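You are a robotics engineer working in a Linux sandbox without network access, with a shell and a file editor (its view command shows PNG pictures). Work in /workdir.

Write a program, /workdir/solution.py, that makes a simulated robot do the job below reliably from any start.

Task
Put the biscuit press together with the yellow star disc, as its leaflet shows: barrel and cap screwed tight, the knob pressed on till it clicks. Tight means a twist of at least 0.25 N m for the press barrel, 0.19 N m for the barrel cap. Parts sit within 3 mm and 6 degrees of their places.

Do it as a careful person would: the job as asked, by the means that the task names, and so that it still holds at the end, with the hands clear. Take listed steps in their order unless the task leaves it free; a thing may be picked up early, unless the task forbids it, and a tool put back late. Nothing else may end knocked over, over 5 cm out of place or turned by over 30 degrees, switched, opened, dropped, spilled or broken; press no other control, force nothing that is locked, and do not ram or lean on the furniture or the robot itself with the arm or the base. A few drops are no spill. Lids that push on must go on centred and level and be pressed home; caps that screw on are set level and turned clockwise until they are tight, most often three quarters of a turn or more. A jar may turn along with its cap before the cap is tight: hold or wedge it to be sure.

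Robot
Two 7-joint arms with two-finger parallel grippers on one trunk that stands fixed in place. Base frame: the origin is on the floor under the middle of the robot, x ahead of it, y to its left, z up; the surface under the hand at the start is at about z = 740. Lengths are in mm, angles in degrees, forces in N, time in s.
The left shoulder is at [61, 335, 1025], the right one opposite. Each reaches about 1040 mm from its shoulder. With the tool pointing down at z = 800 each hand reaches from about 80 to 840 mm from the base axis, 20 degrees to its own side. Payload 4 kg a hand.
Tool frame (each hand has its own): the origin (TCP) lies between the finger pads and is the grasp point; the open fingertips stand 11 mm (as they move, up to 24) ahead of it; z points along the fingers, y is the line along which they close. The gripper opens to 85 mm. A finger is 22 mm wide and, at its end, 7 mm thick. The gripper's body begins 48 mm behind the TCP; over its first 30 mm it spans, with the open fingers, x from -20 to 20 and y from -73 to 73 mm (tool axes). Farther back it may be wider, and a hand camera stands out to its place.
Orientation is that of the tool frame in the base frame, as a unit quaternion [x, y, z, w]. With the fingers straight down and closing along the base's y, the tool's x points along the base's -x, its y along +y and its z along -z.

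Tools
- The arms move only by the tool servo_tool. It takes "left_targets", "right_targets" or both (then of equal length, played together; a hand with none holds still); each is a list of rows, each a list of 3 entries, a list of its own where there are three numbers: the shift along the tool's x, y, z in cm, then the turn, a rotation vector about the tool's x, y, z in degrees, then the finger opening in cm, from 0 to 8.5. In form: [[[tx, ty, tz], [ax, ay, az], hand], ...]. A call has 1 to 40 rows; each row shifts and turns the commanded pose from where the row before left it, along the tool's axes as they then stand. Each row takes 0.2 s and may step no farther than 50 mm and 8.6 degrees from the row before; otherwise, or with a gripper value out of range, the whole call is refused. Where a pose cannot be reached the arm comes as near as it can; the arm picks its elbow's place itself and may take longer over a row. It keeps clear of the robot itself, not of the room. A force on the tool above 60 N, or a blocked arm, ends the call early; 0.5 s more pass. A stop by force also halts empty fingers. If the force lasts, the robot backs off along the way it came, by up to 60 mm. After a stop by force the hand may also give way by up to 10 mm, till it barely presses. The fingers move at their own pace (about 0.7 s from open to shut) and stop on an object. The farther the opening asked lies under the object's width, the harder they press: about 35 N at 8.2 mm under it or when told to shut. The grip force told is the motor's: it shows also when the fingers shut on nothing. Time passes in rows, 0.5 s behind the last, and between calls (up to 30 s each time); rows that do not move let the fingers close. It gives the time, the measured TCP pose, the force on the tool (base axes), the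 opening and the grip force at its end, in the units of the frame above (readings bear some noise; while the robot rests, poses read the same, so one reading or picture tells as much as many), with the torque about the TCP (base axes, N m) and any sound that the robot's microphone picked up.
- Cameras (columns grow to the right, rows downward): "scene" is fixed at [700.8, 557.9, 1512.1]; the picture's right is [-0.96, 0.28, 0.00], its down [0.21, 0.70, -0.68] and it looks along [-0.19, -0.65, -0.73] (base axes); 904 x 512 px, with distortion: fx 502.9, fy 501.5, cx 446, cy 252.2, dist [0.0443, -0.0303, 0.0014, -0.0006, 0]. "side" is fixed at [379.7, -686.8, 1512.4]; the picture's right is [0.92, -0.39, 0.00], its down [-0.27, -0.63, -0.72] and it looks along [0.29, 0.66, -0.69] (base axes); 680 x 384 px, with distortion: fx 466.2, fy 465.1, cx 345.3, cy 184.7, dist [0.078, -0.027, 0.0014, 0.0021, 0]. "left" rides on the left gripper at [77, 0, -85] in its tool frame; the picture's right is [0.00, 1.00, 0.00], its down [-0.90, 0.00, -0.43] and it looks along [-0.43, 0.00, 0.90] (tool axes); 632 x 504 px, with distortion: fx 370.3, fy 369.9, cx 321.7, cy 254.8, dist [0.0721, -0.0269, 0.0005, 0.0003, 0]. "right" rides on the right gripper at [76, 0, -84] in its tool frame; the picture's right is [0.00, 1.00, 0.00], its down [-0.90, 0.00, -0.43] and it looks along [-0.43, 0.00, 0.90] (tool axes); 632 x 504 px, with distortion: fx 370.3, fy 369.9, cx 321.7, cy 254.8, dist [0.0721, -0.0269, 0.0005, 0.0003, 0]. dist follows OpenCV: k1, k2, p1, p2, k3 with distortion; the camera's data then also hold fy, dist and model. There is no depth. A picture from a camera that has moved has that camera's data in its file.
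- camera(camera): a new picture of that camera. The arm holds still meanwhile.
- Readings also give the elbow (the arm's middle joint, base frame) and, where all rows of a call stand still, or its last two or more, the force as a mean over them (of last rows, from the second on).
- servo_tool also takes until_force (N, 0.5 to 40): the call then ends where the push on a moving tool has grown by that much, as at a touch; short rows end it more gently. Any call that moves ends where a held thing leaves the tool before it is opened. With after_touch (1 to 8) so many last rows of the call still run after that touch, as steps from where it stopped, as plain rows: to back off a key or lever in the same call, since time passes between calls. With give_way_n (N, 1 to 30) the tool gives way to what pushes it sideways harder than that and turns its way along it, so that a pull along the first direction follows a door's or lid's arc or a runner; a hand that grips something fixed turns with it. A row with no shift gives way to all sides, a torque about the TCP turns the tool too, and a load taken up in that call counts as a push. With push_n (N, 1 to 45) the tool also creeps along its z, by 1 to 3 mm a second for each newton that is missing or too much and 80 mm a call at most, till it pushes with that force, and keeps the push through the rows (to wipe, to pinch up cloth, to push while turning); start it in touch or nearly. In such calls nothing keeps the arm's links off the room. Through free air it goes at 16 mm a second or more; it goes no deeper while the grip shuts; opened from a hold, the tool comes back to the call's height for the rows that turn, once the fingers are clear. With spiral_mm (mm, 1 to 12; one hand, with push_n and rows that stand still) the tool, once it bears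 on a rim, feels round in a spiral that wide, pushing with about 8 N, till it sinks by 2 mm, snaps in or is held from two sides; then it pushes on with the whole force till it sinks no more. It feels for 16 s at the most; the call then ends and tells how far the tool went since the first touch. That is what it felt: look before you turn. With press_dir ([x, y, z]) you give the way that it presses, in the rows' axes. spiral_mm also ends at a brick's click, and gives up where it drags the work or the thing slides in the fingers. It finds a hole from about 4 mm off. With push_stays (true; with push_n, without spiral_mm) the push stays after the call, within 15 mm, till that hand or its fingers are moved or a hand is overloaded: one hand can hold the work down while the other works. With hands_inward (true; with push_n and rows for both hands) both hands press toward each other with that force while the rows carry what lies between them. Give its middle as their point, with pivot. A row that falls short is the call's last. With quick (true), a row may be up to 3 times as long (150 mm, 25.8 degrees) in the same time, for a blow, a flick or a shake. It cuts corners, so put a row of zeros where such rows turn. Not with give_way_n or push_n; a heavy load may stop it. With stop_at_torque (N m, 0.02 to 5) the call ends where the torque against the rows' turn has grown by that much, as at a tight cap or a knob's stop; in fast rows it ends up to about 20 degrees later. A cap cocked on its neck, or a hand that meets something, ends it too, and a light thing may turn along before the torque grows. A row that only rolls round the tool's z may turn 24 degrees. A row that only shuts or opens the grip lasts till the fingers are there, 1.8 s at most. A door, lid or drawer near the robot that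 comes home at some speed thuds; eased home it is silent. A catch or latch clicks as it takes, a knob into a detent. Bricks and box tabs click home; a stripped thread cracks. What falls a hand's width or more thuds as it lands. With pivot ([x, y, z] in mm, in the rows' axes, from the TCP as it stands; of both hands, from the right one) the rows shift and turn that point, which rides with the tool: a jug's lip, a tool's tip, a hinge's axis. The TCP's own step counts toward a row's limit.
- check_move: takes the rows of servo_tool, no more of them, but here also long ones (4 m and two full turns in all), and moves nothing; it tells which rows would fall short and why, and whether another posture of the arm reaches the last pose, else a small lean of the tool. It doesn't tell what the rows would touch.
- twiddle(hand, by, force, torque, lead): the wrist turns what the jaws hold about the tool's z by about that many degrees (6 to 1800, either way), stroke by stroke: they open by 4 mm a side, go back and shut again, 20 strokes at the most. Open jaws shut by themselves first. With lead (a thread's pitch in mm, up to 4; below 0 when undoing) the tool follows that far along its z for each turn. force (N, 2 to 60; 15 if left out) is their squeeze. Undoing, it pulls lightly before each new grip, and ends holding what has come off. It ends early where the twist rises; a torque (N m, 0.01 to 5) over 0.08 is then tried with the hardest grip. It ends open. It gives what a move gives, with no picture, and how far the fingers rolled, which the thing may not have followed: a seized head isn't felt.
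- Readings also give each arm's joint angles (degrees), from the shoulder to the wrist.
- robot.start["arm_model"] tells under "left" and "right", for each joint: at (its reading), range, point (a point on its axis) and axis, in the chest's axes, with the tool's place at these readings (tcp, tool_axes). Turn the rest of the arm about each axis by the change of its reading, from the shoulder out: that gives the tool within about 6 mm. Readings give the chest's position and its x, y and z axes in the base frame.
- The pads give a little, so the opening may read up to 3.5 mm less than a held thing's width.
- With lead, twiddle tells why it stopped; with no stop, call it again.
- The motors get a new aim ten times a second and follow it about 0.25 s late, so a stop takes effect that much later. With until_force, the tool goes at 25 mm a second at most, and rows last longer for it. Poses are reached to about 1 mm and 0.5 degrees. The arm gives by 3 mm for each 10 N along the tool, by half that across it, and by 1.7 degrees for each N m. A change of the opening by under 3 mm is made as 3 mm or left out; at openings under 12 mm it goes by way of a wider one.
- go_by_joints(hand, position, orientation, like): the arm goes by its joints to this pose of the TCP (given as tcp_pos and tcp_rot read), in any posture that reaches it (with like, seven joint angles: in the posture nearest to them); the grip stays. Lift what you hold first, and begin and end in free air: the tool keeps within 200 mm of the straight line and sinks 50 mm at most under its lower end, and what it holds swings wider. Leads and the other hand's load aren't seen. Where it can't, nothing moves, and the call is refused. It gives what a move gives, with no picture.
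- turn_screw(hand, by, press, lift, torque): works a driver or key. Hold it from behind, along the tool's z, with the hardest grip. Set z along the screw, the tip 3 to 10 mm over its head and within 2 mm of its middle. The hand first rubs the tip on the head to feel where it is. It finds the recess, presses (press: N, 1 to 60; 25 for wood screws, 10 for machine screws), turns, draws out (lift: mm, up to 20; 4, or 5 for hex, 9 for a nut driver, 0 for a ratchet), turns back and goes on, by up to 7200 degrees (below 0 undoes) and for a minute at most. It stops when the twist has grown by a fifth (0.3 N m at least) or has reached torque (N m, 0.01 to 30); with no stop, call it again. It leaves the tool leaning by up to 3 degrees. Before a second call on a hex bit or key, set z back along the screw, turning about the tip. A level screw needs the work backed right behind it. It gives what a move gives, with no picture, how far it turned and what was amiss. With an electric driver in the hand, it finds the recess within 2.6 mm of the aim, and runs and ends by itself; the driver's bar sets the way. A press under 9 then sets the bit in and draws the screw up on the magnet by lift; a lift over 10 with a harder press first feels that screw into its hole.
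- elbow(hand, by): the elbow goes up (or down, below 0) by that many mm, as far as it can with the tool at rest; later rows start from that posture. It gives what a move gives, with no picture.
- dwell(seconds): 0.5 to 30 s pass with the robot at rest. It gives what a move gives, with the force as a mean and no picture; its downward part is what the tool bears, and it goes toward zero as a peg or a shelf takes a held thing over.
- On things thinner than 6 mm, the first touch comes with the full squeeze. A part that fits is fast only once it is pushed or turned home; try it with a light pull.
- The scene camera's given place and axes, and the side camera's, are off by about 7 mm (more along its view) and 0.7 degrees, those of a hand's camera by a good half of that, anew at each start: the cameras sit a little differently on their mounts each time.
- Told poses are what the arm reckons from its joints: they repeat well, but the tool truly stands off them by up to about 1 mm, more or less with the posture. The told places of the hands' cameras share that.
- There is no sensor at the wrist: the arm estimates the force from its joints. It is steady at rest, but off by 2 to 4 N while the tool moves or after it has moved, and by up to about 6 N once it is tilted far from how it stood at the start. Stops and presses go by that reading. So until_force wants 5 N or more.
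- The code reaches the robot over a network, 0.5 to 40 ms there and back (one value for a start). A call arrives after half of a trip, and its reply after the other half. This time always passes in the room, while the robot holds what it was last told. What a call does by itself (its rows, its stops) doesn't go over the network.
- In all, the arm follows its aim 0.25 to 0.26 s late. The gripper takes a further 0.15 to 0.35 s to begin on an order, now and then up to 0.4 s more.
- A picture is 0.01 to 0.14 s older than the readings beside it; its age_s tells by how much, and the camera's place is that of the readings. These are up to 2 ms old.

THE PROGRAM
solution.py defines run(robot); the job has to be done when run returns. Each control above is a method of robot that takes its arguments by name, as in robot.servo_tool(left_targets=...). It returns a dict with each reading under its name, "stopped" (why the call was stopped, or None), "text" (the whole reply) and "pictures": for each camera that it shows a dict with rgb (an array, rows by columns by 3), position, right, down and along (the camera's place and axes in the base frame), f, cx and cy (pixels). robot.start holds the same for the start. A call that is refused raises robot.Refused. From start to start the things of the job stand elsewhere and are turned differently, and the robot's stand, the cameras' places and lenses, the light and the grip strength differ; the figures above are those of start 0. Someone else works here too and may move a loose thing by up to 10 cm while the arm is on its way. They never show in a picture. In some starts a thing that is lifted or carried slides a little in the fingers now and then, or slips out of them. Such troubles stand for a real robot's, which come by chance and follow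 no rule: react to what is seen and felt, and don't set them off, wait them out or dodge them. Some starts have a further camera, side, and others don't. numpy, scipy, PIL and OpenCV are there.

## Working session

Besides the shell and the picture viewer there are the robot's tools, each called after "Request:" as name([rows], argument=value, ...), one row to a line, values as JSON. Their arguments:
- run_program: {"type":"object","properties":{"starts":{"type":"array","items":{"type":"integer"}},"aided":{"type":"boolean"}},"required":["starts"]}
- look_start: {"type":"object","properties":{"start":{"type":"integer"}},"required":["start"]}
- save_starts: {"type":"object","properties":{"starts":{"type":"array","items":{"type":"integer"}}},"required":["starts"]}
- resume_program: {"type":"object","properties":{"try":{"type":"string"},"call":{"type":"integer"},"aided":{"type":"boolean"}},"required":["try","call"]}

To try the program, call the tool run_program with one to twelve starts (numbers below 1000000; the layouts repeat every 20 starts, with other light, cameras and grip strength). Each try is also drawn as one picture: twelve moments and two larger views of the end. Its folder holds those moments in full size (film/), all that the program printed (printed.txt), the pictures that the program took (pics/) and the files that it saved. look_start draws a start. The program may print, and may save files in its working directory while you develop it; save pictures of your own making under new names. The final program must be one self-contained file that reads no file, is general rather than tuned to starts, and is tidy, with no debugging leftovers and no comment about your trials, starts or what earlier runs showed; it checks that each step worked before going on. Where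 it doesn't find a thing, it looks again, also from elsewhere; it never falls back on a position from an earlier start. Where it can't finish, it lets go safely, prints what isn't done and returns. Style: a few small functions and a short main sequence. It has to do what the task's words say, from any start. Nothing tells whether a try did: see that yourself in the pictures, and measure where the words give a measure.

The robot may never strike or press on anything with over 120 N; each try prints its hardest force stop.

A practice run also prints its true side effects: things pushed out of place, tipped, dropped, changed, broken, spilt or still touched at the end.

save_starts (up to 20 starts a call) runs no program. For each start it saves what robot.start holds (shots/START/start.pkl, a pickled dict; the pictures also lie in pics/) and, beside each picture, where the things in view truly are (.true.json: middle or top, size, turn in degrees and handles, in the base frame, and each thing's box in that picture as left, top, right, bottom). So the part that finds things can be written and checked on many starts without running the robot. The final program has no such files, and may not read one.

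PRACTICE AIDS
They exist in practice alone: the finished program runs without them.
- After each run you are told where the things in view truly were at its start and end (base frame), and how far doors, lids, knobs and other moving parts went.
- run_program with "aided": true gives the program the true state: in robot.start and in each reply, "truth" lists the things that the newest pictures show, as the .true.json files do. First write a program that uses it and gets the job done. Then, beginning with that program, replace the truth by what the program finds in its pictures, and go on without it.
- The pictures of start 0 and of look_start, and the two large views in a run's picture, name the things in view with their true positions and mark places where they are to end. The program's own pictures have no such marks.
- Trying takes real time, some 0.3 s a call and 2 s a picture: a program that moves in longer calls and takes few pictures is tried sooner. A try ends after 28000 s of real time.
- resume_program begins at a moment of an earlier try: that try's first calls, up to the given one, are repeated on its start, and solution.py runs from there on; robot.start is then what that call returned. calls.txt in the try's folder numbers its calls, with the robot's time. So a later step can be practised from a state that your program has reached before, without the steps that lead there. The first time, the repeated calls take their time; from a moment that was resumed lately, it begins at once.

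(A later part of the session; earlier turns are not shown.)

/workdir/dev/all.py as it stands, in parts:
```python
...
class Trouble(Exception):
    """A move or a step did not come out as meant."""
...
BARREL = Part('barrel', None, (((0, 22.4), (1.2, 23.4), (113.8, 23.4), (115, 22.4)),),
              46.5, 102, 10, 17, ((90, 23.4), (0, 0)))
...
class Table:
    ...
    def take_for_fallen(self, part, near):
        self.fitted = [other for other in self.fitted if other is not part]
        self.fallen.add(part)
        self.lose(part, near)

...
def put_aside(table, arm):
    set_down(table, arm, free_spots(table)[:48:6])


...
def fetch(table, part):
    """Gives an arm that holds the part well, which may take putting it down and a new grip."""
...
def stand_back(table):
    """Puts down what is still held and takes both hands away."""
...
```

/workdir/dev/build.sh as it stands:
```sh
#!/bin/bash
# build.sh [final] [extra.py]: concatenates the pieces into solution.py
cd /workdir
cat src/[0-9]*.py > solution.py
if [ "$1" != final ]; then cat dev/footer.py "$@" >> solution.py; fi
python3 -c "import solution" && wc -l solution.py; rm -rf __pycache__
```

```bash
cd /workdir; cat src/30_arm.py src/40_table.py
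```

```text
# ---------------------------------------------------------------- one arm

class Arm:
    UPPER, FORE, WRIST, NEAREST, FARTHEST = 420, 314, 309.5, 335, 724
    AT_EASE = [-23, 17, 0, 97, 0, 66, 84]

    def __init__(self, robot, side):
        self.robot, self.side, self.reply = robot, side, robot.start
        self.sign = 1 if side == 'left' else -1
        self.table, self.asked = 740.0, 85.0
        self.shoulder = np.array([61, 335 * self.sign, 1025 - self.table])
        self.mount = self.pose.inv() @ camera_pose(robot.start['pictures'][side], self.table)
        self.camera_error, self.camera_doubt = Pose([0, 0, 0]), 7
        self.part = self.hold = None
        self.hold_unsure = self.clicked = False
        self.parking = Pose([440, 500 * self.sign, 275], hand_turn(120 * self.sign))

    def read(self, name):
        return np.array(self.reply[f'{self.side}_{name}'], float)

    @property
    def pose(self):
        return Pose(self.read('tcp_pos') - UP * self.table, Rotation.from_quat(self.read('tcp_rot')).as_matrix())

    @property
    def opening(self):
        return float(self.read('gripper_width'))

    @property
    def joints(self):
        return self.read('joint angles')

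    @property
    def bears(self):
        """The upward force on the tool."""
        return self.read('wrist_force')[2]

    @property
    def tangled(self):
        """Whether shoulder or wrist has flipped over, or a joint is at its end."""
        return min(self.joints[1], self.joints[5]) < 0 or np.abs(self.joints).max() > 173

    @property
    def pinch(self):
        """The point of the held part's axis that lies between the pads, in the tool frame."""
        return self.hold.p + self.hold.axis * ((UP * (fingertip(self.part.width) - 10) - self.hold.p) @ self.hold.axis)

    def grips(self, width):
        return width - 4 < self.opening < width + 3

    def boxes(self, opening=None):
        """The hand, with what it holds."""
        boxes = hand_boxes(self.asked if opening is None else opening)
        if not self.part:
            return boxes
        held = (self.hold @ body_of(self.part)).reshape(-1, 16, 3)
        return np.concatenate([hand_boxes(self.part.width), np.stack([held.min(1), held.max(1)], 1)])

    def look(self):
        return View(self.robot.camera(camera=self.side)['pictures'][self.side], self)

    def stretch(self, tool):
        return tool.p - self.WRIST * tool.axis - self.shoulder

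    def elbow_for(self, tool):
        """The elbow at its highest, from the shoulder."""
        out = self.stretch(tool)
        length = np.linalg.norm(out)
        lift = np.arccos(np.clip((self.UPPER ** 2 + length ** 2 - self.FORE ** 2) / (2 * self.UPPER * length), -1, 1))
        return spin(unit(np.cross(out, UP)) * np.degrees(lift)) @ out * self.UPPER / length

    def wrist(self, tool):
        """Twist, bend and roll of the wrist with the elbow at its highest. The last joint reads 180 less the roll."""
        out, across = self.stretch(tool), tool.R[:, 1]
        forearm = out - self.elbow_for(tool)
        hinge = np.cross(forearm, tool.axis)
        roll = self.sign * bearing([across @ hinge, np.cross(across, hinge) @ tool.axis])
        return angle(np.cross(UP, out), hinge), angle(forearm, tool.axis), (roll + 20) % 360 - 20

    def reaches(self, tool):
        out = self.stretch(tool)
        if not self.NEAREST < np.linalg.norm(out) < self.FARTHEST or self.elbow_for(tool) @ unit(flat(out)) < 50:
            return False
        twist, bend, roll = self.wrist(tool)
        return twist < 110 and 25 < bend < 112 and 0 < roll < 320

    def effort(self, tool):
        """A rough price for taking this pose: travel, lean and joints near their ends count."""
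        stretch, (twist, bend, roll) = np.linalg.norm(self.stretch(tool)), self.wrist(tool)
        return (np.linalg.norm(tool.p - self.pose.p) / 100 + abs(roll + self.joints[6] - 180) / 80
                + abs(roll - 150) / 40 + angle(tool.axis, -UP) / 3 + max(stretch - 670, 400 - stretch, 0) / 10
                + max(twist - 45, 0) / 4 + max(55 - bend, bend - 95, 0) / 2 + max(30 - roll, roll - 295, 0) / 2)

    def eased(self, tool):
        """The pose, pulled toward the shoulder and righted as far as the arm's length and the wrist's bend demand."""
        for _ in range(20):
            out = self.stretch(tool)
            over = np.linalg.norm(flat(out)) - np.sqrt((self.FARTHEST + 3) ** 2 - out[2] ** 2)
            nearer = tool.shifted(-unit(flat(out)) * max(over, 0))
            if self.wrist(nearer)[1] < 113:
                break
            tool = tool.turned(swing(tool.axis, -UP) / 15, tool.p)
        return nearer

    def between(self, start, goal, step, turn):
        """Poses from after start up to goal, turning the way round that the wrist can follow."""
        ends = []
        for tool in (start, goal):
            lean = swing(-UP, tool.axis)
            yaw = bearing(spin(-lean) @ -tool.R[:, 0])
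            wound = bearing(tool.p - self.shoulder) + self.sign * self.wrist(tool)[2]
            ends.append(np.r_[tool.p, yaw + 360 * round((wound - yaw) / 360), lean])
        change = ends[1] - ends[0]
        count = int(max(np.linalg.norm(change[:3]) / step, np.linalg.norm(change[3:]) / turn)) + 1
        way = [ends[0] + change * i / count for i in range(1, count)]
        return [self.eased(Pose(x[:3], spin(x[4:]) @ hand_turn(x[3]))) for x in way] + [goal]

    def rows(self, goals, step=38, turn=7.5, longest=(48, 8.4)):
        rows, last = [], self.pose
        for goal in goals:
            for pose in self.between(last, goal, step, turn):
                change, last = last.inv() @ pose, pose
                shift, rotvec = change.p, rotvec_of(change.R)
                count = int(max(np.linalg.norm(shift) / longest[0], np.linalg.norm(rotvec) / longest[1])) + 1
                for i in range(count):
                    along = spin(rotvec * i / count).T @ shift / count
                    rows.append([list(along / 10), list(rotvec / count), self.asked / 10])
            rows.append([[0, 0, 0], [0, 0, 0], self.asked / 10])
        return rows

    def can(self, goals):
        rows = self.rows(goals, 140, 28, (999, 99))[:40]
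        return 'every row is in reach' in self.robot.check_move(**{self.side + '_targets': rows})['text']

    def send(self, rows, **stops):
        """Plays the rows; tells whether they were stopped."""
        for i in range(0, len(rows), 40):
            self.reply = self.robot.servo_tool(**{self.side + '_targets': rows[i:i + 40]}, **stops)
            self.clicked |= bool(re.search('heard.*(snap|click)', self.reply['text']))
            if self.part and not self.grips(self.part.width):
                raise Trouble(f'the {self.part.name} slipped out of the fingers')
            if self.reply['stopped']:
                return True
        return False

    def move(self, *goals, within=3, step=38, **stops):
        """Goes through the goals, and for the last one again if it is missed by that many mm."""
        for _ in range(2):
            if self.send(self.rows(goals, step), **stops):
                raise Trouble(f'the {self.side} arm was stopped: {self.reply["stopped"]}')
            goals = goals[-1:]
            if not within < apart(self.pose, goals[0]) < 25:
                break
        if apart(self.pose, goals[0]) > 8:
            raise Trouble(f'the {self.side} arm fell short')

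    def trim(self, goal, within=0.55):
        """The joints move in small jerks: inches on till the tool, or the underside of what it holds, is in place."""
        point, before = self.hold.p if self.part else np.zeros(3), self.bears
        for _ in range(8):
            off = goal @ point - self.pose @ point
            if np.linalg.norm(off * [1, 1, 0.6]) < within or self.bears > before + 7:
                break
            self.send(self.rows([self.pose.shifted(off / 2)]))

    def unwind(self, joint):
        """Rolls the wrist to this reading of its last joint."""
        by = self.sign * (joint - self.joints[6])
        count = int(abs(by) / 20) + 1
        self.send([[[0, 0, 0], [0, 0, by / count], self.asked / 10]] * count)

    def rise(self, by):
        self.send(self.rows([self.eased(self.pose.shifted(UP * by))], step=20))

    def touch(self, depth, force=6):
        """Lowers the tool till it meets something; tells whether it did."""
        return self.send(self.rows([self.pose.shifted(-UP * depth)], step=max(1.5, depth / 38)), until_force=force)

    def lower(self, expected, depth):
        """Lowers the tool till it bears, twice if it stops over the expected height; tells whether it got there."""
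        end = self.pose.p[2] - depth
        self.touch(depth)
        if self.pose.p[2] > expected:
            self.touch(self.pose.p[2] - end)
        return self.pose.p[2] <= expected

    def torque(self):
        """The twist about the vertical that the tool bears at rest."""
        self.reply = self.robot.dwell(seconds=0.5)
        return self.read('ft_torque')[2]

    def fingers(self, opening):
        self.asked = float(np.clip(opening, 0, 85))
        self.send([[[0, 0, 0], [0, 0, 0], self.asked / 10]])
        self.send([[[0, 0, 0], [0, 0, 0], self.asked / 10]])

    def let_go(self, opening):
        self.part = self.hold = None
        self.fingers(opening)

    def raise_elbow(self):
        """The elbow drifts down as the arm moves about; this brings it back up."""
        if abs(self.joints[2]) > 25:
            self.reply = self.robot.elbow(hand=self.side, by=300)

    def untangle(self):
        """Goes high and then to the parking place, in the posture that leaves the joints most room."""
        self.rise(max(290 - self.pose.p[2], 0))
        place, turn = self.parking.p + UP * self.table, Rotation.from_matrix(self.parking.R).as_quat()
        with contextlib.suppress(self.robot.Refused):
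            self.reply = self.robot.go_by_joints(hand=self.side, position=list(place), orientation=list(turn),
                                                 like=self.AT_EASE)


# ---------------------------------------------------------------- the table: what is where, and the ways over it

LOOKOUTS = ((630, -240), (630, 130), (480, -60), (740, -60), (540, -400), (480, 240), (740, -330), (740, 260), (340, 0))
SURE = 0.68


def price(arm, tool, boxes, points):
    """The arm's effort for this pose, and more for coming near the points or the leaflets."""
    if not arm.reaches(tool) or lowest(boxes[:11], tool) < 0.5:
        return np.inf
    room = gap(boxes, tool, points)
    nearness = 200 / (room + 1) if room > 0 else 200 - 20 * room if room > -9 else np.inf
    return arm.effort(tool) + nearness + overreach(boxes, tool) / 3


class Table:
    def __init__(self, robot):
        self.arms = [Arm(robot, 'left'), Arm(robot, 'right')]
        self.troubles = Trouble, robot.Refused, cv2.error, np.linalg.LinAlgError
        self.first_views = [View(robot.start['pictures'][arm.side], arm) for arm in self.arms]
        self.places, self.clutter = {}, np.zeros((0, 3))
        self.hints, self.doubted = [], set()       # where lost parts were last; parts that a glance has missed
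        self.fallen = set()                        # parts that have been dropped and may lean on something
        self.needed = PARTS                        # the parts whose places must be known to go on
        self.chosen, self.unlucky = [], []         # the tool pose last chosen; those after which trouble came
        self.site, self.fitted = None, []          # where the press is built; the parts on the foot
        self.together = False                      # both hands are at the press
        self.ends_known = False                    # it is known which end of the barrel goes down
        self.threaded = False                      # the barrel has taken the thread

    def other(self, arm):
        return self.arms[arm is self.arms[0]]

    def missing(self, among=PARTS):
        elsewhere = [*self.places, *self.fitted, *(arm.part for arm in self.arms)]
        return [part for part in among if part not in elsewhere]

    def lose(self, part, near):
        self.places.pop(part, None)
        self.hints.append(flat(near))
        self.ends_known &= part is not BARREL

    def take_for_fallen(self, part, near):
        self.fitted = [other for other in self.fitted if other is not part]
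        self.fallen.add(part)
        self.lose(part, near)

    def seat(self, part):
        return self.places[FOOT].shifted(UP * part.seat)

    def things(self, but=()):
        """(part, pose) of all parts on the table, the fitted ones included."""
        things = list(self.places.items()) + [(part, self.seat(part)) for part in self.fitted if FOOT in self.places]
        return [thing for thing in things if thing[0] not in but]

    def model(self, part, anywhere=False):
        """What to look for. The barrel veils the foot that it stands in; a wide search takes a fitted cap along."""
        changes = {} if anywhere or part.hollow is None else {'hollow': None}
        if part is FOOT and (BARREL in self.fitted or BARREL in self.places and self.places[BARREL].p[2] > 100):
            changes['veil'] = (((27, 22), (132, 23.4)),)
        if part is FOOT and (self.fitted or part not in self.fallen):
            changes['rests'] = FOOT.rests[:1]
        if part is FOOT and CAP in self.fitted and anywhere:
            cap = tuple((z + CAP.seat + 2.5, r) for z, r in CAP.pieces[0])
            changes.update(hollow=None, pieces=FOOT.pieces + (cap,))
        return part._replace(**changes) if changes else part

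    def search(self, view, part):
        return search(view, self.model(part, anywhere=True), part in self.fallen)

    def obstacles(self, but=()):
        return np.concatenate([self.clutter] + [pose @ body_of(part) for part, pose in self.things(but)])

    def unblocked(self, view, arm, part, pose):
        """The view without what stands between the camera and this part."""
        def distance(thing):
            return np.linalg.norm(middle_of(*thing) - view.camera.p)

        others = self.things([part] + [inner for inner in self.fitted[:3] if part is FOOT])
        held = [(arm.part, view.tool @ arm.hold)] if arm.part else []
        return view.behind(held + [thing for thing in others if distance(thing) < distance((part, pose))])

    def look(self, arm):
        """Takes a picture, brings the places of the parts in it up to date and drops those that are gone."""
        view = arm.look()
        for part, pose in list(self.places.items()):
            model, part_view = self.model(part), self.unblocked(view, arm, part, pose)
            if in_view(part_view, model, pose) < 0.7 or np.linalg.norm(pose.p - view.camera.p) > 450:
                continue
            sight = refit(part_view, model, pose, 15 + view.doubt)
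            if sight.score < (0.85 if part in self.fallen else SURE):
                sights = [s for s in self.search(view, part) if np.linalg.norm(s.pose.p - pose.p) < 190]
                sight = sights[0] if sights and sights[0].score > 0.82 else sight
            if sight.score > 0.6:
                self.places[part] = sight.pose
            elif sight.score < 0.3 and part not in self.doubted:
                self.doubted.add(part)
                self.lose(part, pose.p)
        return view

    def see(self, arm, view, part, least=0.6):
        """The exact pose of a part that should be in this view."""
        for lost in self.missing(self.needed):
            raise Trouble(f'the {lost.name} is no longer where it was')
        pose = self.places[part]
        sight = refit(self.unblocked(view, arm, part, pose), self.model(part), pose, 8 + 2 * view.doubt)
        if sight.score < least or sight.share < 0.3:
            self.lose(part, pose.p)
            self.fallen |= {part} - {FOOT}
            raise Trouble(f'the {part.name} is not seen where it was')
        self.places[part] = sight.pose
        return sight.pose

    def find(self, arm, part, least=0.6):
        return self.see(arm, self.look(arm), part, least)

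    def route(self, arm, goal, opening=None):
        """Up, over and down to the goal, no higher than the things on the way demand or the other hand allows."""
        other, boxes = self.other(arm), arm.boxes(opening)
        ribs = [np.linspace(*corners(box).reshape(2, 4, 3), 6) for box in other.boxes()]
        hand = other.pose @ np.reshape(ribs, (-1, 3))
        points = np.concatenate([self.obstacles(), hand])
        floor = max([190 if part in (FOOT, PLUNGER, BARREL) else 60 for part in self.missing()], default=0)
        ends = raised = [arm.pose, goal]
        allowed = max(overreach(boxes, end) for end in ends) + 5
        for z in range(50, 400, 25):
            higher = [arm.eased(end.shifted(UP * max(z - end.p[2], 0))) for end in ends]
            if any(gap(boxes, tool, hand) < min(gap(boxes, end, hand), 20) for tool, end in zip(higher, ends)):
                break
            raised = higher
            if all(gap(boxes, tool, points) > 22 and lowest(boxes, tool) > floor + 25
                   and overreach(boxes, tool) < allowed for tool in raised[:1] + arm.between(*raised, 25, 12)):
                break
        return [tool for tool, end in zip(raised, ends) if tool.p[2] > end.p[2] + 1] + [goal]

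    def park(self, arm):
        if apart(arm.pose, arm.parking) > 30:
            arm.move(*self.route(arm, arm.parking), within=8)
            arm.raise_elbow()

    def make_way(self, arm):
        if not self.together:
            self.park(self.other(arm))

    def untangle(self, arm):
        for each in (self.other(arm), arm):
            with contextlib.suppress(*self.troubles):
                self.park(each)
        arm.untangle()

    def go(self, arm, goal, opening=None):
        self.make_way(arm)
        way = self.route(arm, goal, max(arm.asked, opening or 0))
        if opening is not None:
            arm.asked = opening
        arm.move(*way, within=6)
        arm.raise_elbow()

    def choose(self, options, what):
        """The cheapest of the (price, arm, poses, ...) options whose poses the arm can really go through."""
        def total(option):
            return option[0] + sum(max(25 - apart(option[2][-1], tool) / 3, 0) for tool in self.unlucky)

        for arm in self.arms:
            if arm.tangled and not arm.part:
                self.untangle(arm)
        for _, arm, poses, *rest in sorted((option for option in options if option[0] < np.inf), key=total)[:16]:
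            self.make_way(arm)
            if arm.can(self.route(arm, poses[0]) + list(poses[1:])):
                self.chosen = poses[-1:]
                return arm, poses, *rest
        raise Trouble(f'there is no way to {what}')

    def look_over(self, spot, earlier):
        """Looks at a spot from high up, from another side than the earlier views."""
        options = []
        for arm, yaw, lean in itertools.product(self.arms, range(0, 360, 20), (0, 15, -15, 30, -30)):
            R = hand_turn(yaw, lean)
            camera = np.r_[spot[:2], 0] - R @ unit(np.array([-0.28, 0, 1])) * 400
            tool = Pose(camera - R @ arm.mount.p, R)
            if arm.reaches(tool) and tool.p[2] > 240 and not overreach(arm.boxes(), tool):
                same = sum(max(150 - np.linalg.norm(camera - view.camera.p), 0) for view in earlier)
                options.append((arm.effort(tool) + same / 5 + 40 * bool(arm.part), arm, [tool]))
        arm, (tool,) = self.choose(options, 'look over the table')
        self.go(arm, tool, None if arm.part else 85)
        view = self.look(arm)
        return view.behind([(arm.part, view.tool @ arm.hold)] if arm.part else [])

    def survey(self, urgent):
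        """Looks for the missing parts till each shows at the same place in two pictures. Only the urgent ones must."""
        views, self.first_views, guesses = self.first_views, [], {part: [] for part in PARTS}
        spots = itertools.cycle(LOOKOUTS)
        for turn in range(12):
            unsure = [self.weigh(part, guesses[part], views) for part in self.missing()]
            if not self.missing():
                self.hints.clear()
                return self.note_clutter(views)
            unsure = [spot for spot in unsure if spot is not None and turn >= 2 and turn % 3]
            spot = self.hints.pop() if self.hints else unsure[0] if unsure else next(spots)
            views.append(self.look_over(np.clip(spot[:2], (330, -450), (760, 350)), views))
        self.fallen.update(self.missing())
        self.needed = [part for part in PARTS if part in urgent or part not in self.missing()]
        self.note_clutter(views)
        for lost in self.missing(self.needed):
            if self.site and FOOT in self.places and self.places[FOOT].axis[2] > 0.9:
                self.fitted.append(lost)  # it may have fallen into the press, which is felt next
            raise Trouble(f'the {lost.name} is nowhere to be seen')

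    def weigh(self, part, guesses, views):
        """Tests all guesses for a part in all views. Places the part, or gives the spot worth another look."""
        model = self.model(part, anywhere=True)
        for view in views:
            if ('searched', part) not in view.maps:
                view.maps['searched', part] = True
                guesses += [(s.pose, {}) for s in self.search(view, part) if s.score > 0.55 and not any(
                    np.linalg.norm(flat(middle_of(part, s.pose) - middle_of(*thing))) < 25 for thing in self.things())]
        for (pose, sights), view in itertools.product(guesses, views):
            if view not in sights:
                sights[view] = refit(view, model, pose, 12 + 2 * view.doubt)
        support = []
        for pose, sights in guesses:
            least = 0.55 if pose.axis[2] < -0.7 else 0.45
            support.append(sum(s.share * (s.score - least - np.linalg.norm(s.pose.p - pose.p) / 120)
                               for s in sights.values() if s.share > 0.6))
        if max(support, default=0) <= 0:
            return None
        pose, sights = guesses[np.argmax(support)]
        good = [s for s in sights.values() if s.share > 0.6 and s.score > SURE]
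        if len(good) > 1:
            self.places[part] = max(good, key=lambda s: s.score * s.share).pose
            return None
        return middle_of(part, pose)

    def note_clutter(self, views):
        """Keeps the spots where something coloured lies that is no part of the press."""
        if len(self.clutter) or not views:
            return
        votes = np.zeros(SPOTS.shape[:2])
        for view in views:
            chroma, shown = view.from_above(np.ptp(view.rgb, axis=2) / (view.rgb.max(2) + 25), 15)
            votes += np.where(chroma > 0.17, 1, -0.9) * shown
        spots = SPOTS[::2, ::2][cv2.morphologyEx(np.uint8(votes > 0), cv2.MORPH_OPEN, np.ones((3, 3)))[::2, ::2] > 0]
        for part, pose in self.things():
            body = pose @ body_of(part)
            spots = spots[np.linalg.norm(spots[:, None] - flat(body), axis=2).min(1) > (4 if part is DISC else 22)]
        self.clutter = spots + UP * 22 * (spots[:, :1] < 760)
```

```bash
cd /workdir; cat src/50_handling.py
```

```text
# ---------------------------------------------------------------- taking a part and putting it down

def grip_on(part, yaw, lean, height=None, over=None):
    """The tool's pose in the part's frame: fingers on both sides of the axis, leaned against it."""
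    R = hand_turn(yaw, lean)
    return Pose(UP * (height or part.grip) - R[:, 2] * (fingertip(part.width) - (over or part.over)), R)


def grips_on(part, pose):
    """(extra price, grip) for all ways to take the part: from its top if it stands, else as near to that as can be."""
    def all_round(leans, *shape):
        return [grip_on(part, yaw, lean, *shape) for yaw in range(0, 360, 10) for lean in leans]

    def across(leans, *shape):
        return [(abs(lean) / 3 + abs(skew) / 2, grip_on(part, yaw + skew, lean, *shape))
                for yaw, skew, lean in itertools.product((0, 180), (0, 8, -8, 20, -20), leans)]

    nearly_straight = (0, 8, -8, 16, -16, 26, -26)
    if part is DISC and (pose.p[2] < 18 or not at_rest(part, pose)):
        depths = (3.4, 2) if at_rest(part, pose) else (8, 6, 4, 2)
        return [(3 * (8 - over), grip) for over in depths for grip in all_round(nearly_straight, part.grip, over)]
    if pose.axis[2] > 0.7:
        return [(0, grip) for grip in all_round((-35, -48) if part is BARREL else nearly_straight)]
    if pose.axis[2] < -0.7:
        grips = all_round((145, 132), 13, 10) if part is BARREL else all_round((135, -135), height_of(part) - 17, 11)
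        return [(10, grip) for grip in grips]
    slanted, square, backward = (35, -35, 48, -48, 60), (90, -90), (115, -115, 130, -130)
    if part is BARREL:
        good = across((-35, -48))
        poor = across((35, 48, 60, -60)) + across(square, 30) + across(square, 58) + across(square, 85)
    elif part is PLUNGER:
        good, poor = across(slanted, 70, 4) + across(slanted, 45, 4), across(square + backward, 50, 4)
    else:
        good, poor = across(slanted, 17, 11), across(square + backward, 17, 11)
    return good + [(extra + 20, grip) for extra, grip in poor]


def opening_for(part):
    return min(part.width + (16 if part is DISC else 26), 85)


def ways_to_take(table, part, pose, points):
    """Options to take the part that lies so. The barrel's ends look alike, so either may be taken for its top."""
    poses, options = [pose] + [end_for_end(part, pose)] * (part is BARREL and not table.ends_known), []
    for pose in poses:
        for arm, (extra, grip) in itertools.product(table.arms, grips_on(part, pose)):
            tool = pose @ grip
            if arm.part in (None, part) and tool.axis[2] < -0.3:
                cost = extra + price(arm, tool, hand_boxes(opening_for(part)), points)
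                options.append((cost, arm, [arm.eased(tool.shifted(UP * 55)), tool], pose, grip))
    return options


def pick(table, part):
    """Takes the part off the table and gives the arm that holds it."""
    options = ways_to_take(table, part, table.places[part], table.obstacles([part]))
    if part in table.fallen and all(option[0] == np.inf for option in options):
        table.lose(part, table.places[part].p)
    arm, (above, planned), table.places[part], grip = table.choose(options, f'take the {part.name}')
    table.go(arm, above, opening_for(part))
    tool = table.find(arm, part) @ grip
    if apart(tool, planned) > 25 or lowest(hand_boxes(opening_for(part)), tool) < -0.7:
        raise Trouble(f'the {part.name} does not lie as it did')
    arm.move(arm.eased(tool.shifted(UP * 28)))
    free = arm.bears
    arm.move(tool, step=5, until_force=10)
    arm.trim(tool, 0.8)
    if apart(arm.pose, table.find(arm, part, least=0.4) @ grip) > 5 + arm.camera_doubt:
        raise Trouble(f'the {part.name} is not between the fingers')
    if arm.bears > free + 7:  # a finger has landed on something, and would reach farther as it closes
        arm.rise(0.3 * (arm.bears - free) + fingertip(part.width) - fingertip(arm.opening))
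    arm.fingers(part.width - 9)
    if not arm.grips(part.width):
        table.fallen.add(part)
        raise Trouble(f'the fingers did not close on the {part.name}')
    pose = table.places.pop(part)
    table.fallen.discard(part)
    arm.part, arm.hold, arm.hold_unsure = part, arm.pose.inv() @ pose, part is DISC and not at_rest(part, pose)
    if part is DISC and pose.p[2] > 18:
        table.clutter = np.concatenate([table.clutter, pose @ rings([(-5, 20)], 16)])
    arm.hold = arm.hold.turned(swing(arm.hold.axis, arm.hold.axis * [1, 0, 1]), arm.pinch).shifted(-Y * arm.pinch[1])
    arm.rise(25)
    return arm


def measure_hold(arm, view):
    """Finds how the part now sits in the fingers."""
    part, tool = arm.part, view.tool
    held, best = tool @ arm.hold, Sight(None, 0, 0)
    for tilt, drop in itertools.product((0, 6, -6, 14, -14, 25, -25), (0, 6)):
        guess = held.turned(tool.R[:, 1] * tilt, tool @ arm.pinch).shifted(-UP * drop)
        sight = fit(view, part, guess, [4, 0.6, 4, 0.6, 5, 0.6], tool.R, reach=9)
        best = max(best, sight._replace(score=sight.score - angle(sight.pose.axis, held.axis) / 150), key=score_of)
        if best.score > 0.8:
            break
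    if best.score > 0.4:
        arm.hold = tool.inv() @ best.pose
    arm.hold_unsure = best.score <= 0.4


def carrying(arm, spot, yaw, axis=-UP):
    """The tool's pose that has the held part's underside at the spot; upright, unless another axis is asked for."""
    R = hand_turn(yaw) @ spin(swing(arm.hold.axis, axis))
    return Pose(spot - R @ arm.hold.p, R)


def free_spots(table, but=()):
    """(price, spot) for bare spots in front of the robot, the roomiest first."""
    points = flat(table.obstacles(but))
    spots = [np.array([x, y, 0.0]) for x in range(400, 620, 20) for y in range(-200, 201, 20)]
    room = [np.linalg.norm(points - spot, axis=1).min(initial=150) for spot in spots]
    return sorted(((1500 / (r + 1) + np.linalg.norm(spot - [480, 0, 0]) / 15, spot) for r, spot in zip(room, spots)),
                  key=lambda entry: entry[0])


def set_down(table, arm, spots):
    """Stands the held part on one of the (price, spot) entries; if it can't stand, lays it ready for a better grip."""
    part, points, options = arm.part, table.obstacles(), []
    under = -lowest(hand_boxes(part.width), arm.hold.inv())
    upright = angle(arm.hold.axis, -UP) < 72 and under < 12
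    axis, z = (-UP, max(under, 0)) if upright else (X * np.sign(arm.hold.axis[0]), radius_of(part))

    def resting(tool):
        pose = tool @ arm.hold
        tilt, height = (0, 0) if upright else min(part.rests, key=lambda rest: abs(rest[0] - 80))
        return Pose(flat(pose.p) + UP * height, tipped(bearing(pose.axis), tilt))

    for (extra, spot), yaw in itertools.product(spots, range(0, 360, 20)):
        tool = carrying(arm, spot + UP * (z + 2), yaw, axis)
        cost = extra + price(arm, tool, arm.boxes(), points)
        if cost < np.inf and not upright:
            cost += min(way[0] for way in ways_to_take(table, part, resting(tool), points))
        options.append((cost, arm, [tool.shifted(UP * (25 if upright else 85)), tool], spot, yaw))
    _, (above, _), spot, yaw = table.choose(options, f'set the {part.name} down')
    table.go(arm, above)
    view = table.look(arm)
    if upright and not arm.camera_doubt:
        measure_hold(arm, view)
    if not upright and arm.touch(60, 12):
        arm.let_go(part.width + 24)
        arm.rise(45)
        table.take_for_fallen(part, spot)
        raise Trouble(f'the {part.name} had swung down in the fingers')
    arm.move(carrying(arm, spot + UP * (z + 18), yaw, axis))
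    arm.lower(arm.pose.p[2] - 16, 24)
    table.places[part] = resting(arm.pose)
    arm.let_go(part.width + 24)
    arm.rise(45)


def put_aside(table, arm):
    set_down(table, arm, free_spots(table)[:48:6])


def well_held(arm):
    """Whether the part is held from above, so that the camera shows its underside; the disc, by the very fingertips."""
    if arm.hold_unsure or arm.part is DISC and arm.hold.p[2] < fingertip(DISC.width) - 1.5:
        return False
    return angle(arm.hold.axis, -UP) < (56 if arm.part is BARREL and arm.hold.axis[0] < 0 else 32)


def fetch(table, part):
    """Gives an arm that holds the part well, which may take putting it down and a new grip."""
    arm = next((arm for arm in table.arms if arm.part is part), None)
    if arm and arm.tangled:
        put_aside(table, arm)
    for _ in range(4):
        arm = arm if arm and arm.part else pick(table, part)
        if well_held(arm):
            return arm
        put_aside(table, arm)
    raise Trouble(f'the {part.name} can not be held well')
```

```bash
cd /workdir; cat src/60_steps.py; cat dev/footer.py; cat dev/exp_swing.py
```

```text
# ---------------------------------------------------------------- the steps

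# entry: height of the part's underside where it meets the press; loose: where it comes to rest before it is made fast,
# give or take play; top: height to be felt when it is home, with the fingers open by feeler; twist: N m to tighten it.
Joint = namedtuple('Joint', 'entry loose play top feeler twist')
JOINTS = {DISC: Joint(25, 12, 0, 17, 0, 0), BARREL: Joint(28, 21.8, 1.6, 132, 36, 0.38),
          PLUNGER: Joint(132, 17, 15, 164, 0, 0), CAP: Joint(164, 127, 10, 136, 36, 0.32),
          KNOB: Joint(164, 155, 4.5, 183, 0, 0)}
RIM = 25


def upright_at(table, arms, spot, opening, what):
    """An arm and a clear pose for it with the fingers straight down at the spot."""
    tools, points = [Pose(spot, hand_turn(yaw)) for yaw in range(0, 360, 15)], table.obstacles([FOOT] + table.fitted)
    arm, (tool,) = table.choose([(price(arm, tool, hand_boxes(opening), points), arm, [tool])
                                 for arm in arms for tool in tools], what)
    return arm, tool


def feel_table(table, arm):
    """Touches the bare table to learn its height as this arm reckons it."""
    _, tool = upright_at(table, [arm], free_spots(table)[0][1] + UP * 45, 0, 'feel the table')
    table.go(arm, tool, 0)
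    arm.lower(fingertip(0) + 2, 40)
    height = arm.pose.p[2] - fingertip(0)
    arm.rise(30)
    if abs(height) > 15:
        raise Trouble('the table is not felt where it is seen')
    arm.table += height


def holds_on_foot(table, spot, but):
    """Options to hold the foot from the side, low enough to leave the top to the other hand."""
    points, options = table.obstacles(but), []
    for arm, heading in itertools.product(table.arms, range(30, 150, 10)):
        R = hand_turn(180 - arm.sign * heading, 66)
        tool = Pose(spot + UP * 17.5 - 14 * R[:, 2], R)
        back = tool.shifted(-65 * tool.axis)
        cost = price(arm, tool, hand_boxes(76), points) + price(arm, back, hand_boxes(76), points)
        options.append((cost / 2, arm, [back, tool]))
    return options


def hold_foot(table, arm, back, side):
    """Comes at the foot from behind and closes the fingers on it."""
    planned = table.places[FOOT].p
    table.go(arm, back, 76)
    off = table.find(arm, FOOT).p - planned
    if np.linalg.norm(off) > 8:
        raise Trouble('the foot has moved')
    side = side.shifted(side.R[:, 1] * (off @ side.R[:, 1]))
    arm.move(side, step=8, until_force=12)
    arm.trim(side, 0.8)
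    arm.fingers(0)
    if not arm.grips(FOOT.width):
        raise Trouble('the fingers did not close on the foot')


def look_round(table, arm):
    """Gives (view, pose) sightings of the empty foot from all round, and makes sure that its open end is up."""
    sightings, shift = [], (0, 25, -25, 45)[len(table.unlucky) % 4]
    for roll, height, aside in ((60, 140, 60), (60, 55, 0), (150, 70, -35), (240, 55, 0), (240, 140, 60)):
        foot = table.places[FOOT].p
        R = hand_turn(bearing(foot - arm.shoulder) + arm.sign * (roll + shift))
        tool = Pose(foot + UP * height + R[:, 1] * aside, R)
        while gap(hand_boxes(85), tool, table.obstacles()) < 15:
            tool = tool.shifted(UP * 10)
        table.go(arm, tool, 85)
        view = table.look(arm)
        pose = table.see(arm, view, FOOT)
        view = table.unblocked(view, arm, FOOT, pose)
        sightings.append((view, as_seen(view, pose)))
    if sum(shows_underside(*sighting) for sighting in sightings) > 2:
        table.places[FOOT], table.site = end_for_end(FOOT, pose), None
        raise Trouble('the foot stands upside down')
    return sightings


def place_foot(table):
    """Stands the empty foot where both arms get at it and nothing is in their way, unless it is there."""
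    if table.fitted or table.site and FOOT in table.places and np.linalg.norm(table.places[FOOT].p - table.site.p) < 20:
        return
    spots = []
    for extra, spot in free_spots(table, [FOOT])[:40]:
        holding = min(hold[0] for hold in holds_on_foot(table, spot, [FOOT, DISC, BARREL]))
        spots.append((extra + abs(spot[1]) / 15 + holding, spot))
    arm = fetch(table, FOOT)
    set_down(table, arm, sorted(spots, key=lambda entry: entry[0])[:3])
    table.site = table.places[FOOT]
    if not arm.camera_doubt:
        look_round(table, arm)


def calibrate(table, arm):
    """Learns how the hand's camera really sits, from views of the foot."""
    place_foot(table)
    error, table.places[FOOT], residual = camera_error_from(look_round(table, arm))
    if residual > 2.5:
        raise Trouble('the views of the foot do not agree')
    arm.camera_error, arm.camera_doubt = error, 0


def feel_in(arm, foot, yaw):
    """Lowers the held part into the press, trying spots round its axis till the part goes in.

    A barrel that stops high everywhere stays: its thread has caught, and the foot has come along to each spot.
    """
    joint = JOINTS[arm.part]
    hops = [0 * X, 0 * X] + [spin(UP * (a + 20 * r)) @ X * r for r in (1.5, 3) for a in range(0, 360, 60)]
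    for turn, hop in enumerate(hops):
        if turn:
            arm.rise(joint.entry + 3 - (arm.pose @ arm.hold).p[2])
        if turn == 1 and arm.part is BARREL:
            measure_hold(arm, arm.look())
        start = carrying(arm, foot + hop + UP * (joint.entry + 3), yaw)
        arm.move(start, step=5, until_force=10)
        arm.trim(start)
        home = start.p[2] - 3 - (joint.entry - joint.loose)
        if arm.lower(home + joint.play, start.p[2] - home + 5):
            break
    else:
        if arm.part is not BARREL:
            raise Trouble(f'the {arm.part.name} does not go in')
    arm.rise(0.8)


def dip_in(arm, foot, yaw):
    """The fingers don't fit into the foot: dips the disc's edge in and slides it to the wall, to drop from there."""
    tool = carrying(arm, foot + UP * (RIM + 2), yaw, np.array([np.copysign(0.34, arm.hold.axis[0]), 0, -0.94]))
    tool = tool.shifted(UP * max(RIM - lowest(hand_boxes(DISC.width), tool), 0))
    ahead = unit(flat(tool.R @ arm.hold.axis))
    arm.move(tool.shifted(UP * 8 - ahead * 5))
    arm.move(tool.shifted(-ahead * 5), step=3, until_force=10)
    arm.trim(tool.shifted(-ahead * 5), 0.7)
    arm.move(tool.shifted(ahead * 6), step=1.5, until_force=10)


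def insert(table, part):
    """Brings the part over the press, sees how it sits in the fingers, lowers it and lets go of it there."""
    arm, joint, options = fetch(table, part), JOINTS[part], []
    foot, points = table.places[FOOT].p, table.obstacles([FOOT] + table.fitted)
    for yaw, side in itertools.product(range(0, 360, 15), (65, -65)):
        home = carrying(arm, foot + UP * joint.loose, yaw)
        aside = carrying(arm, foot + UP * (joint.entry + 25), yaw).shifted(flat(home.R @ [-20, side, -110]))
        cost = price(arm, home, arm.boxes(), points) + price(arm, aside, arm.boxes(), points)
        options.append((cost, arm, [aside, home], yaw))
    _, (aside, _), yaw = table.choose(options, f'bring the {part.name} to the press')
    table.go(arm, aside)
    view = table.look(arm)
    measure_hold(arm, view)
    if not well_held(arm):
        raise Trouble(f'the {part.name} does not sit well in the fingers')
    planned, foot = foot, table.see(arm, view, FOOT).p
    if np.linalg.norm(foot - planned) > 20:
        raise Trouble('the foot has moved')
    arm.move(carrying(arm, foot + UP * (joint.entry + 12), yaw))
    (dip_in if part is DISC else feel_in)(arm, foot, yaw)
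    arm.let_go(part.width + 14)
    table.fitted.append(part)
    arm.rise(40)


def feel_top(table, part, force=6):
    """Presses on the top of the press and tells by how much it stands too high."""
    joint = JOINTS[part]
    level = joint.top + fingertip(joint.feeler)
    clear = max(joint.top, 164 * (PLUNGER in table.fitted), RIM) + 40
    arm, tool = upright_at(table, table.arms, table.places[FOOT].p + UP * (clear + 24), 36, 'feel the press')
    table.go(arm, tool, 60)
    over = Pose(table.find(arm, FOOT).p + UP * (clear + 10), tool.R)
    arm.asked = joint.feeler
    arm.move(over)
    arm.fingers(joint.feeler)
    arm.lower(level + joint.loose - part.seat + 1.2, arm.pose.p[2] - level + 6)
    if force > 6:
        arm.touch(30, force)
    height = arm.pose.p[2] - level
    arm.rise(clear - joint.top)
    return height


def centre(table, part, off):
    """Closes the fingers round a part that is caught on the press from three sides, so that it drops in."""
    spot = table.places[FOOT].p + UP * (part.seat + off) + grip_on(part, 0, 0).p
    arm, tool = upright_at(table, table.arms, spot, 76, f'centre the {part.name}')
    table.go(arm, tool.shifted(UP * 50), part.width + 20)
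    tool = Pose(table.find(arm, FOOT).p + UP * spot[2], tool.R)
    for turn in (0, 60, -60):
        arm.move(tool.turned(UP * turn, tool.p), step=5, until_force=10)
        arm.trim(tool)
        arm.fingers(part.width - 5)
        arm.fingers(part.width + 20)
    arm.rise(50)


def tip_out(table):
    """Lifts the foot and rolls it over, so that a disc that lies badly in it slides out onto the table."""
    foot, points, options = table.places[FOOT].p, table.obstacles([FOOT, DISC]), []
    for cost, arm, (back, side) in holds_on_foot(table, foot, [FOOT, DISC]):
        up = back.shifted(UP * 25)
        room = min(gap(hand_boxes(FOOT.width), up.turned(up.axis * roll, up.p), points) for roll in range(0, 360, 30))
        options.append((cost + 200 / max(room, 0.5), arm, [back, side, up]))
    arm, (back, side, up) = table.choose(options, 'tip the disc out')
    hold_foot(table, arm, back, side)
    arm.part, arm.hold = FOOT, arm.pose.inv() @ table.places.pop(FOOT)
    table.take_for_fallen(DISC, up.p)
    arm.move(side.shifted(UP * 25), up)
    joint = arm.joints[6]
    for roll in (170, 130, 170, 0):
        arm.unwind(joint - np.copysign(roll, joint))
    set_down(table, arm, [entry for entry in free_spots(table) if np.linalg.norm(flat(entry[1] - up.p)) > 130][:48:6])


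def twist_tight(table, turner, holder, part):
    """Turns the part till it stops, then on in small steps till the holding hand feels the whole twist."""
    twist, start, joint = JOINTS[part].twist, turner.pose, turner.joints[6]
    nudge = [[[0, 0, 0], [0, 0, 0.75], 0]] * 2
    for _ in range(4):
        turner.reply = turner.robot.twiddle(hand=turner.side, by=1200, force=20, torque=twist - 0.05, lead=2.5)
        turner.asked = turner.opening
        table.threaded |= 'the twist' in turner.reply['text']
        turner.unwind(joint)
        turner.move(start)
        turner.trim(start)
        turner.fingers(0)
        rest = holder.torque()
        felt = any(not turner.send(nudge) and rest - holder.torque() > twist for _ in range(12))
        turner.fingers(part.width + 14)
        turner.move(start)
        if felt:
            return
    raise Trouble(f'the {part.name} does not get tight')


def screw(table, part):
    """One hand holds the foot while the other screws the part tight from above."""
    options, foot = [], table.places[FOOT].p
    height = JOINTS[part].top + (3 if part is BARREL else 7)
    for (cost, holder, poses), flip in itertools.product(holds_on_foot(table, foot, [FOOT] + table.fitted), (45, 225)):
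        turner, yaw = table.other(holder), bearing(poses[1].axis) + flip
        sweep = [Pose(foot + UP * height, hand_turn(yaw - by)) for by in (0, 65, 130)]
        cost += max(price(turner, tool, hand_boxes(72), table.obstacles([FOOT] + table.fitted)) for tool in sweep)
        options.append((cost, holder, poses, sweep[0]))
    holder, (back, side), top = table.choose(options, f'hold the foot for the {part.name}')
    turner = table.other(holder)
    table.go(turner, top.shifted(UP * 75), 76)
    moved = table.find(turner, FOOT).p - foot
    top, back, side = top.shifted(moved), back.shifted(moved), side.shifted(moved)
    table.together = True
    hold_foot(table, holder, back, side)
    turner.move(top.shifted(UP * 40))
    turner.move(top, step=6, until_force=10)
    turner.trim(top)
    twist_tight(table, turner, holder, part)
    withdraw(table)


def withdraw(table):
    """Opens the empty hands and draws them back along their fingers, the upper one first."""
    for arm in sorted(table.arms, key=lambda arm: -arm.pose.p[2]):
        if arm.part and not arm.grips(arm.part.width):
            spot = flat((arm.pose @ arm.hold).p)
            if FOOT in table.places and np.linalg.norm(spot - table.places[FOOT].p) < 20:
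                table.fitted.append(arm.part)
            else:
                table.lose(arm.part, spot)
            table.fallen.add(arm.part)
            arm.part = None
        if arm.pose.p[2] < 230:
            if not arm.part:
                arm.let_go(max(arm.asked, arm.opening + 14))
            arm.send(arm.rows([arm.eased(arm.pose.shifted(65 * (UP if arm.part else -arm.pose.axis)))], step=20))
    table.together = False


def fit_part(table, part):
    """Puts the part in, feels that it sits, makes it fast in the way that it takes and feels that it is home."""
    joint = JOINTS[part]
    place_foot(table)
    if part not in table.fitted:
        table.arms[0].clicked = table.arms[1].clicked = False
        insert(table, part)
    elif part is DISC and part in table.fallen:
        tip_out(table)
        raise Trouble('the disc had fallen onto the foot')
    off = feel_top(table, part)
    if off < -2.5:
        table.take_for_fallen(part, table.places[FOOT].p)
        raise Trouble(f'the {part.name} is not in the press')
    if part is BARREL and off < 2.4 and not table.threaded:
        table.fitted.remove(part)
        table.places[part], table.ends_known = end_for_end(part, table.seat(part)), True
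        raise Trouble('the barrel does not meet the thread, so its other end goes down')
    if off > joint.loose - part.seat + 2:
        if part is DISC:
            tip_out(table)
        else:
            centre(table, part, off)
        raise Trouble(f'the {part.name} was caught {off:.0f} mm over its place')
    if joint.twist:
        screw(table, part)
    if joint.loose > part.seat and abs(feel_top(table, part, 28 if part is KNOB else 6)) > 2:
        raise Trouble(f'the {part.name} has not gone home')
    if part is KNOB and not any(arm.clicked for arm in table.arms):
        raise Trouble('the knob has not clicked')


def attempt(table, step, subject):
    """Does a step; after a trouble it draws back, finds everything anew and tries again in another way."""
    table.unlucky, table.needed = [], PARTS
    for turn in range(15):
        try:
            if turn:
                withdraw(table)
            if turn % 6 == 5 and not any(arm.part for arm in table.arms):
                for arm in table.arms:
                    table.untangle(arm)
            if table.missing(table.needed):
                table.survey(urgent=(FOOT, subject))
            return step(table, subject)
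        except table.troubles as trouble:
            print(f'Trouble: {trouble}.')
            table.unlucky += table.chosen
    raise Trouble


def stand_back(table):
    """Puts down what is still held and takes both hands away."""
    with contextlib.suppress(*table.troubles):
        withdraw(table)
    for arm in table.arms:
        with contextlib.suppress(*table.troubles):
            if arm.part:
                put_aside(table, arm)
        with contextlib.suppress(*table.troubles):
            table.park(arm)


def run(robot):
    table, to_do = Table(robot), list(PARTS[1:])
    with contextlib.suppress(*table.troubles):
        for arm in table.arms:
            arm.untangle()
        for step, arm in itertools.product((feel_table, calibrate), table.arms):
            attempt(table, step, arm)
        while to_do:
            attempt(table, fit_part, to_do[0])
            to_do.pop(0)
    stand_back(table)
    print(f'Not done: {", ".join(part.name for part in to_do)}.' if to_do else 'The press is put together.')


# ================= development logging (not part of the final program) =================
import time as _time, pickle as _pickle, traceback as _tb
np.set_printoptions(precision=1, suppress=True, linewidth=220)
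_NAMES={'foot':'biscuit press foot','press':'biscuit press foot','yellow disc':'yellow star disc','barrel':'press barrel','plunger':'press plunger','cap':'barrel cap','knob':'plunger knob'}
class _D: t=0; truth=[]; log=None; views=[]; depth=0; n=0; calls=0; table=None
def _L(*a):
    if _D.log is None: _D.log=open('log.txt','w')
    print('%6.1f c%d'%(_D.t,_D.calls),'  '*_D.depth,*a,file=_D.log,flush=True)
def _tr(part):
    for t in _D.truth:
        if t['name']==_NAMES[part.name]: return t
def _cmp(part,pose):
    t=_tr(part)
    if not t: return ''
    p=[q for q in PARTS if _NAMES[q.name]==t['name']][0]
    return 'err %s true %s tilt %s yaw %s'%(middle_of(p,pose)+UP*740-t['centre'],t['centre'],t['tilt'],t['yaw'])
def _ps(p): return '%s yaw %.0f lean %.1f'%(p.p,bearing(spin(swing(p.axis,-UP))@-p.R[:,0]),angle(p.axis,-UP))
_STD=('time','left_','right_','chest','right joints','left joints')
def _extra(r): return ' | '.join(l for l in r['text'].split('\n') if not l.startswith(_STD))[:400]
class _Robot:
    def __init__(s,r): s._r=r; s.start=r.start; s.Refused=r.Refused
    def __getattr__(s,k):
        f=getattr(s._r,k)
        def g(**kw):
            try: r=f(**kw)
            except s.Refused as e: _L('REFUSED',k,e); raise
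            _D.calls+=1
            if 'time' in r: _D.t=r['time']
            if k=='camera':
                _D.truth=r.get('truth') or []
                if isinstance(_D.truth,dict): _D.truth=_D.truth['things']
            elif k=='check_move':
                if 'every row is in reach' not in r['text']: _L('check',list(kw)[0][:1],r['text'].replace('\n',' ')[:260])
            else:
                sd='left' if 'left_targets' in kw or kw.get('hand')=='left' else 'right'
                if k=='dwell': _L('dwell T',r['left_ft_torque'],r['right_ft_torque'],'F',r['left_wrist_force'],r['right_wrist_force'],_extra(r))
                else:
                    p=Pose(np.array(r[sd+'_tcp_pos'])-UP*740,Rotation.from_quat(r[sd+'_tcp_rot']).as_matrix())
                    _L('.',sd[0].upper(),k[:5],len(kw.get(sd+'_targets',[])),{a:b for a,b in kw.items() if 'targets' not in a and a not in('hand','position','orientation','like')} or '',_ps(p),'w',r[sd+'_gripper_width'],'F',r[sd+'_wrist_force'],'J',np.array(r[sd+'_joint angles']).round().astype(int),'ez',round(r[sd+'_elbow'][2]-740),_extra(r).replace('the force on the tool changed by as much as was asked; the commanded pose now','force')[:300])
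            return r
        return g
def _wrap(owner,name,before=None,after=None):
    f=owner[name] if isinstance(owner,dict) else getattr(owner,name)
    def g(*a,**k):
        if before: _L('>',name,before(*a,**k))
        _D.depth+=bool(before)
        try: r=f(*a,**k)
        except Trouble as e:
            if not hasattr(e,'seen'): e.seen=1; _L('TROUBLE in',name,e)
            raise
        finally: _D.depth-=bool(before)
        if after:
            m=after(r,*a,**k)
            if m is not None: _L('=',name,m)
        return r
    if isinstance(owner,dict): owner[name]=g
    else: setattr(owner,name,g)
def _nm(*a,**k): return ' '.join(getattr(x,'name',getattr(x,'side','')) for x in a if isinstance(x,(Part,Arm)))
_G=globals()
for _n in ('pick','set_down','feel_table','place_foot','calibrate','insert','screw','withdraw','fit_part','centre','tip_out','look_round'): _wrap(_G,_n,_nm)
_wrap(_G,'feel_top',_nm,lambda r,*a:'%.1f'%r)
_wrap(Table,'survey',_nm,lambda r,t,*a,**k:'; '.join('%s %s ax %s'%(p.name,q.p,q.axis) for p,q in t.places.items())+' clutter %d'%len(t.clutter))
_wrap(Table,'lose',None,lambda r,t,p,near:'LOST %s %s'%(p.name,near))
_wrap(Table,'see',None,lambda r,t,arm,v,p,*a:'%s %s score %.2f share %.2f %s'%(p.name,r.p,_D.last.score,_D.last.share,_cmp(p,r)))
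_wrap(Table,'choose',None,lambda r,t,options,what:'%s price %.0f of %d/%d'%(what,[o[0] for o in options if o[2] is r[1]][0],sum(o[0]<np.inf for o in options),len(options)))
def _keep(r,*a): _D.last=r
_wrap(_G,'refit',None,_keep)
def _keepfit(r,*a,**k): _D.fits.append(r.score)
_D.fits=[]
_wrap(_G,'fit',None,_keepfit)
def _mh0(arm,v): _D.fits=[]; _D.h0=arm.hold; return ''
_wrap(_G,'measure_hold',_mh0,lambda r,arm,v:'%s moved %s (underside %s) turned %s scores %s %s'%(arm.part.name,arm.hold@(UP*arm.part.grip)-_D.h0@(UP*arm.part.grip),arm.hold.p-_D.h0.p,swing(_D.h0.axis,arm.hold.axis),' '.join('%.2f'%x for x in _D.fits),_cmp(arm.part,v.tool@arm.hold)))
_wrap(_G,'camera_error_from',None,lambda r,*a:'%s %s foot %s res %.2f'%(r[0].p,np.round(rotvec_of(r[0].R),2).tolist(),r[1].p,r[2]))
_View=View.__init__
def _view(self,picture,arm):
    _View(self,picture,arm)
    t=_D.table
    e=dict(n=len(_D.views),call=_D.calls,side=arm.side,pic={k:v for k,v in picture.items() if k!='rgb'},png=cv2.imencode('.png',picture['rgb'])[1].tobytes(),table=arm.table,w=arm.opening,error=(arm.camera_error.p,arm.camera_error.R),mount=(arm.mount.p,arm.mount.R),doubt=arm.camera_doubt,truth=_D.truth,part=arm.part and arm.part.name,hold=arm.part and (arm.hold.p,arm.hold.R),places={p.name:(q.p,q.R) for p,q in t.places.items()},fitted=[p.name for p in t.fitted])
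    _D.views.append(e); _L('view',e['n'],arm.side)
View.__init__=_view
_Table=Table.__init__
def _table(self,robot): _D.table=self; self.places={}; self.fitted=[]; _Table(self,robot)
Table.__init__=_table
_run=run
def run(robot):
    t0=_time.process_time()
    try: _run(_Robot(robot))
    except Exception: _L(_tb.format_exc()); print(_tb.format_exc()[-700:])
    finally:
        _pickle.dump(_D.views,open('views.pkl','wb')); print('t=%.0f calls=%d views=%d cpu=%.0f'%(_D.t,_D.calls,len(_D.views),_time.process_time()-t0))
import random as _rnd
_sd=set_down; _once=[]
def set_down(table,arm,spots):
    if arm.part is BARREL and not _once and angle(arm.hold.axis,-UP)>90:
        _once.append(1); by=_rnd.Random(int(arm.pose.p[0]*100)).choice((35,55,55))
        want=X*np.sign(arm.hold.axis[0])
        arm.hold=arm.hold.turned(unit(swing(arm.hold.axis,want))*by,arm.pinch); print('hold falsified by',by)
    return _sd(table,arm,spots)
_sc=screw
class _Enough(Exception): pass
def screw(table,part):
    stand_back(table); raise _Enough('enough')
_tb.format_exc=(lambda f: lambda: '' if 'enough' in f() else f())(_tb.format_exc)
```

```bash
cd /workdir; cat > dev/exp_stand.py <<'E'
_ins=insert; _once=[]
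def insert(table,part):
    if part is BARREL and not _once:
        arm=fetch(table,part); _once.append(1)
        put_aside(table,arm)
        spot=table.places[BARREL].p
        table.take_for_fallen(BARREL,spot+np.array([30,-25,0]))
        raise Trouble('stood the barrel on the table and forgot it')
    return _ins(table,part)
_sc=screw
class _Enough(Exception): pass
def screw(table,part):
    stand_back(table); raise _Enough('enough')
_tb.format_exc=(lambda f: lambda: '' if 'enough' in f() else f())(_tb.format_exc)
E
dev/build.sh dev/exp_stand.py
```

```text
1609 solution.py
```

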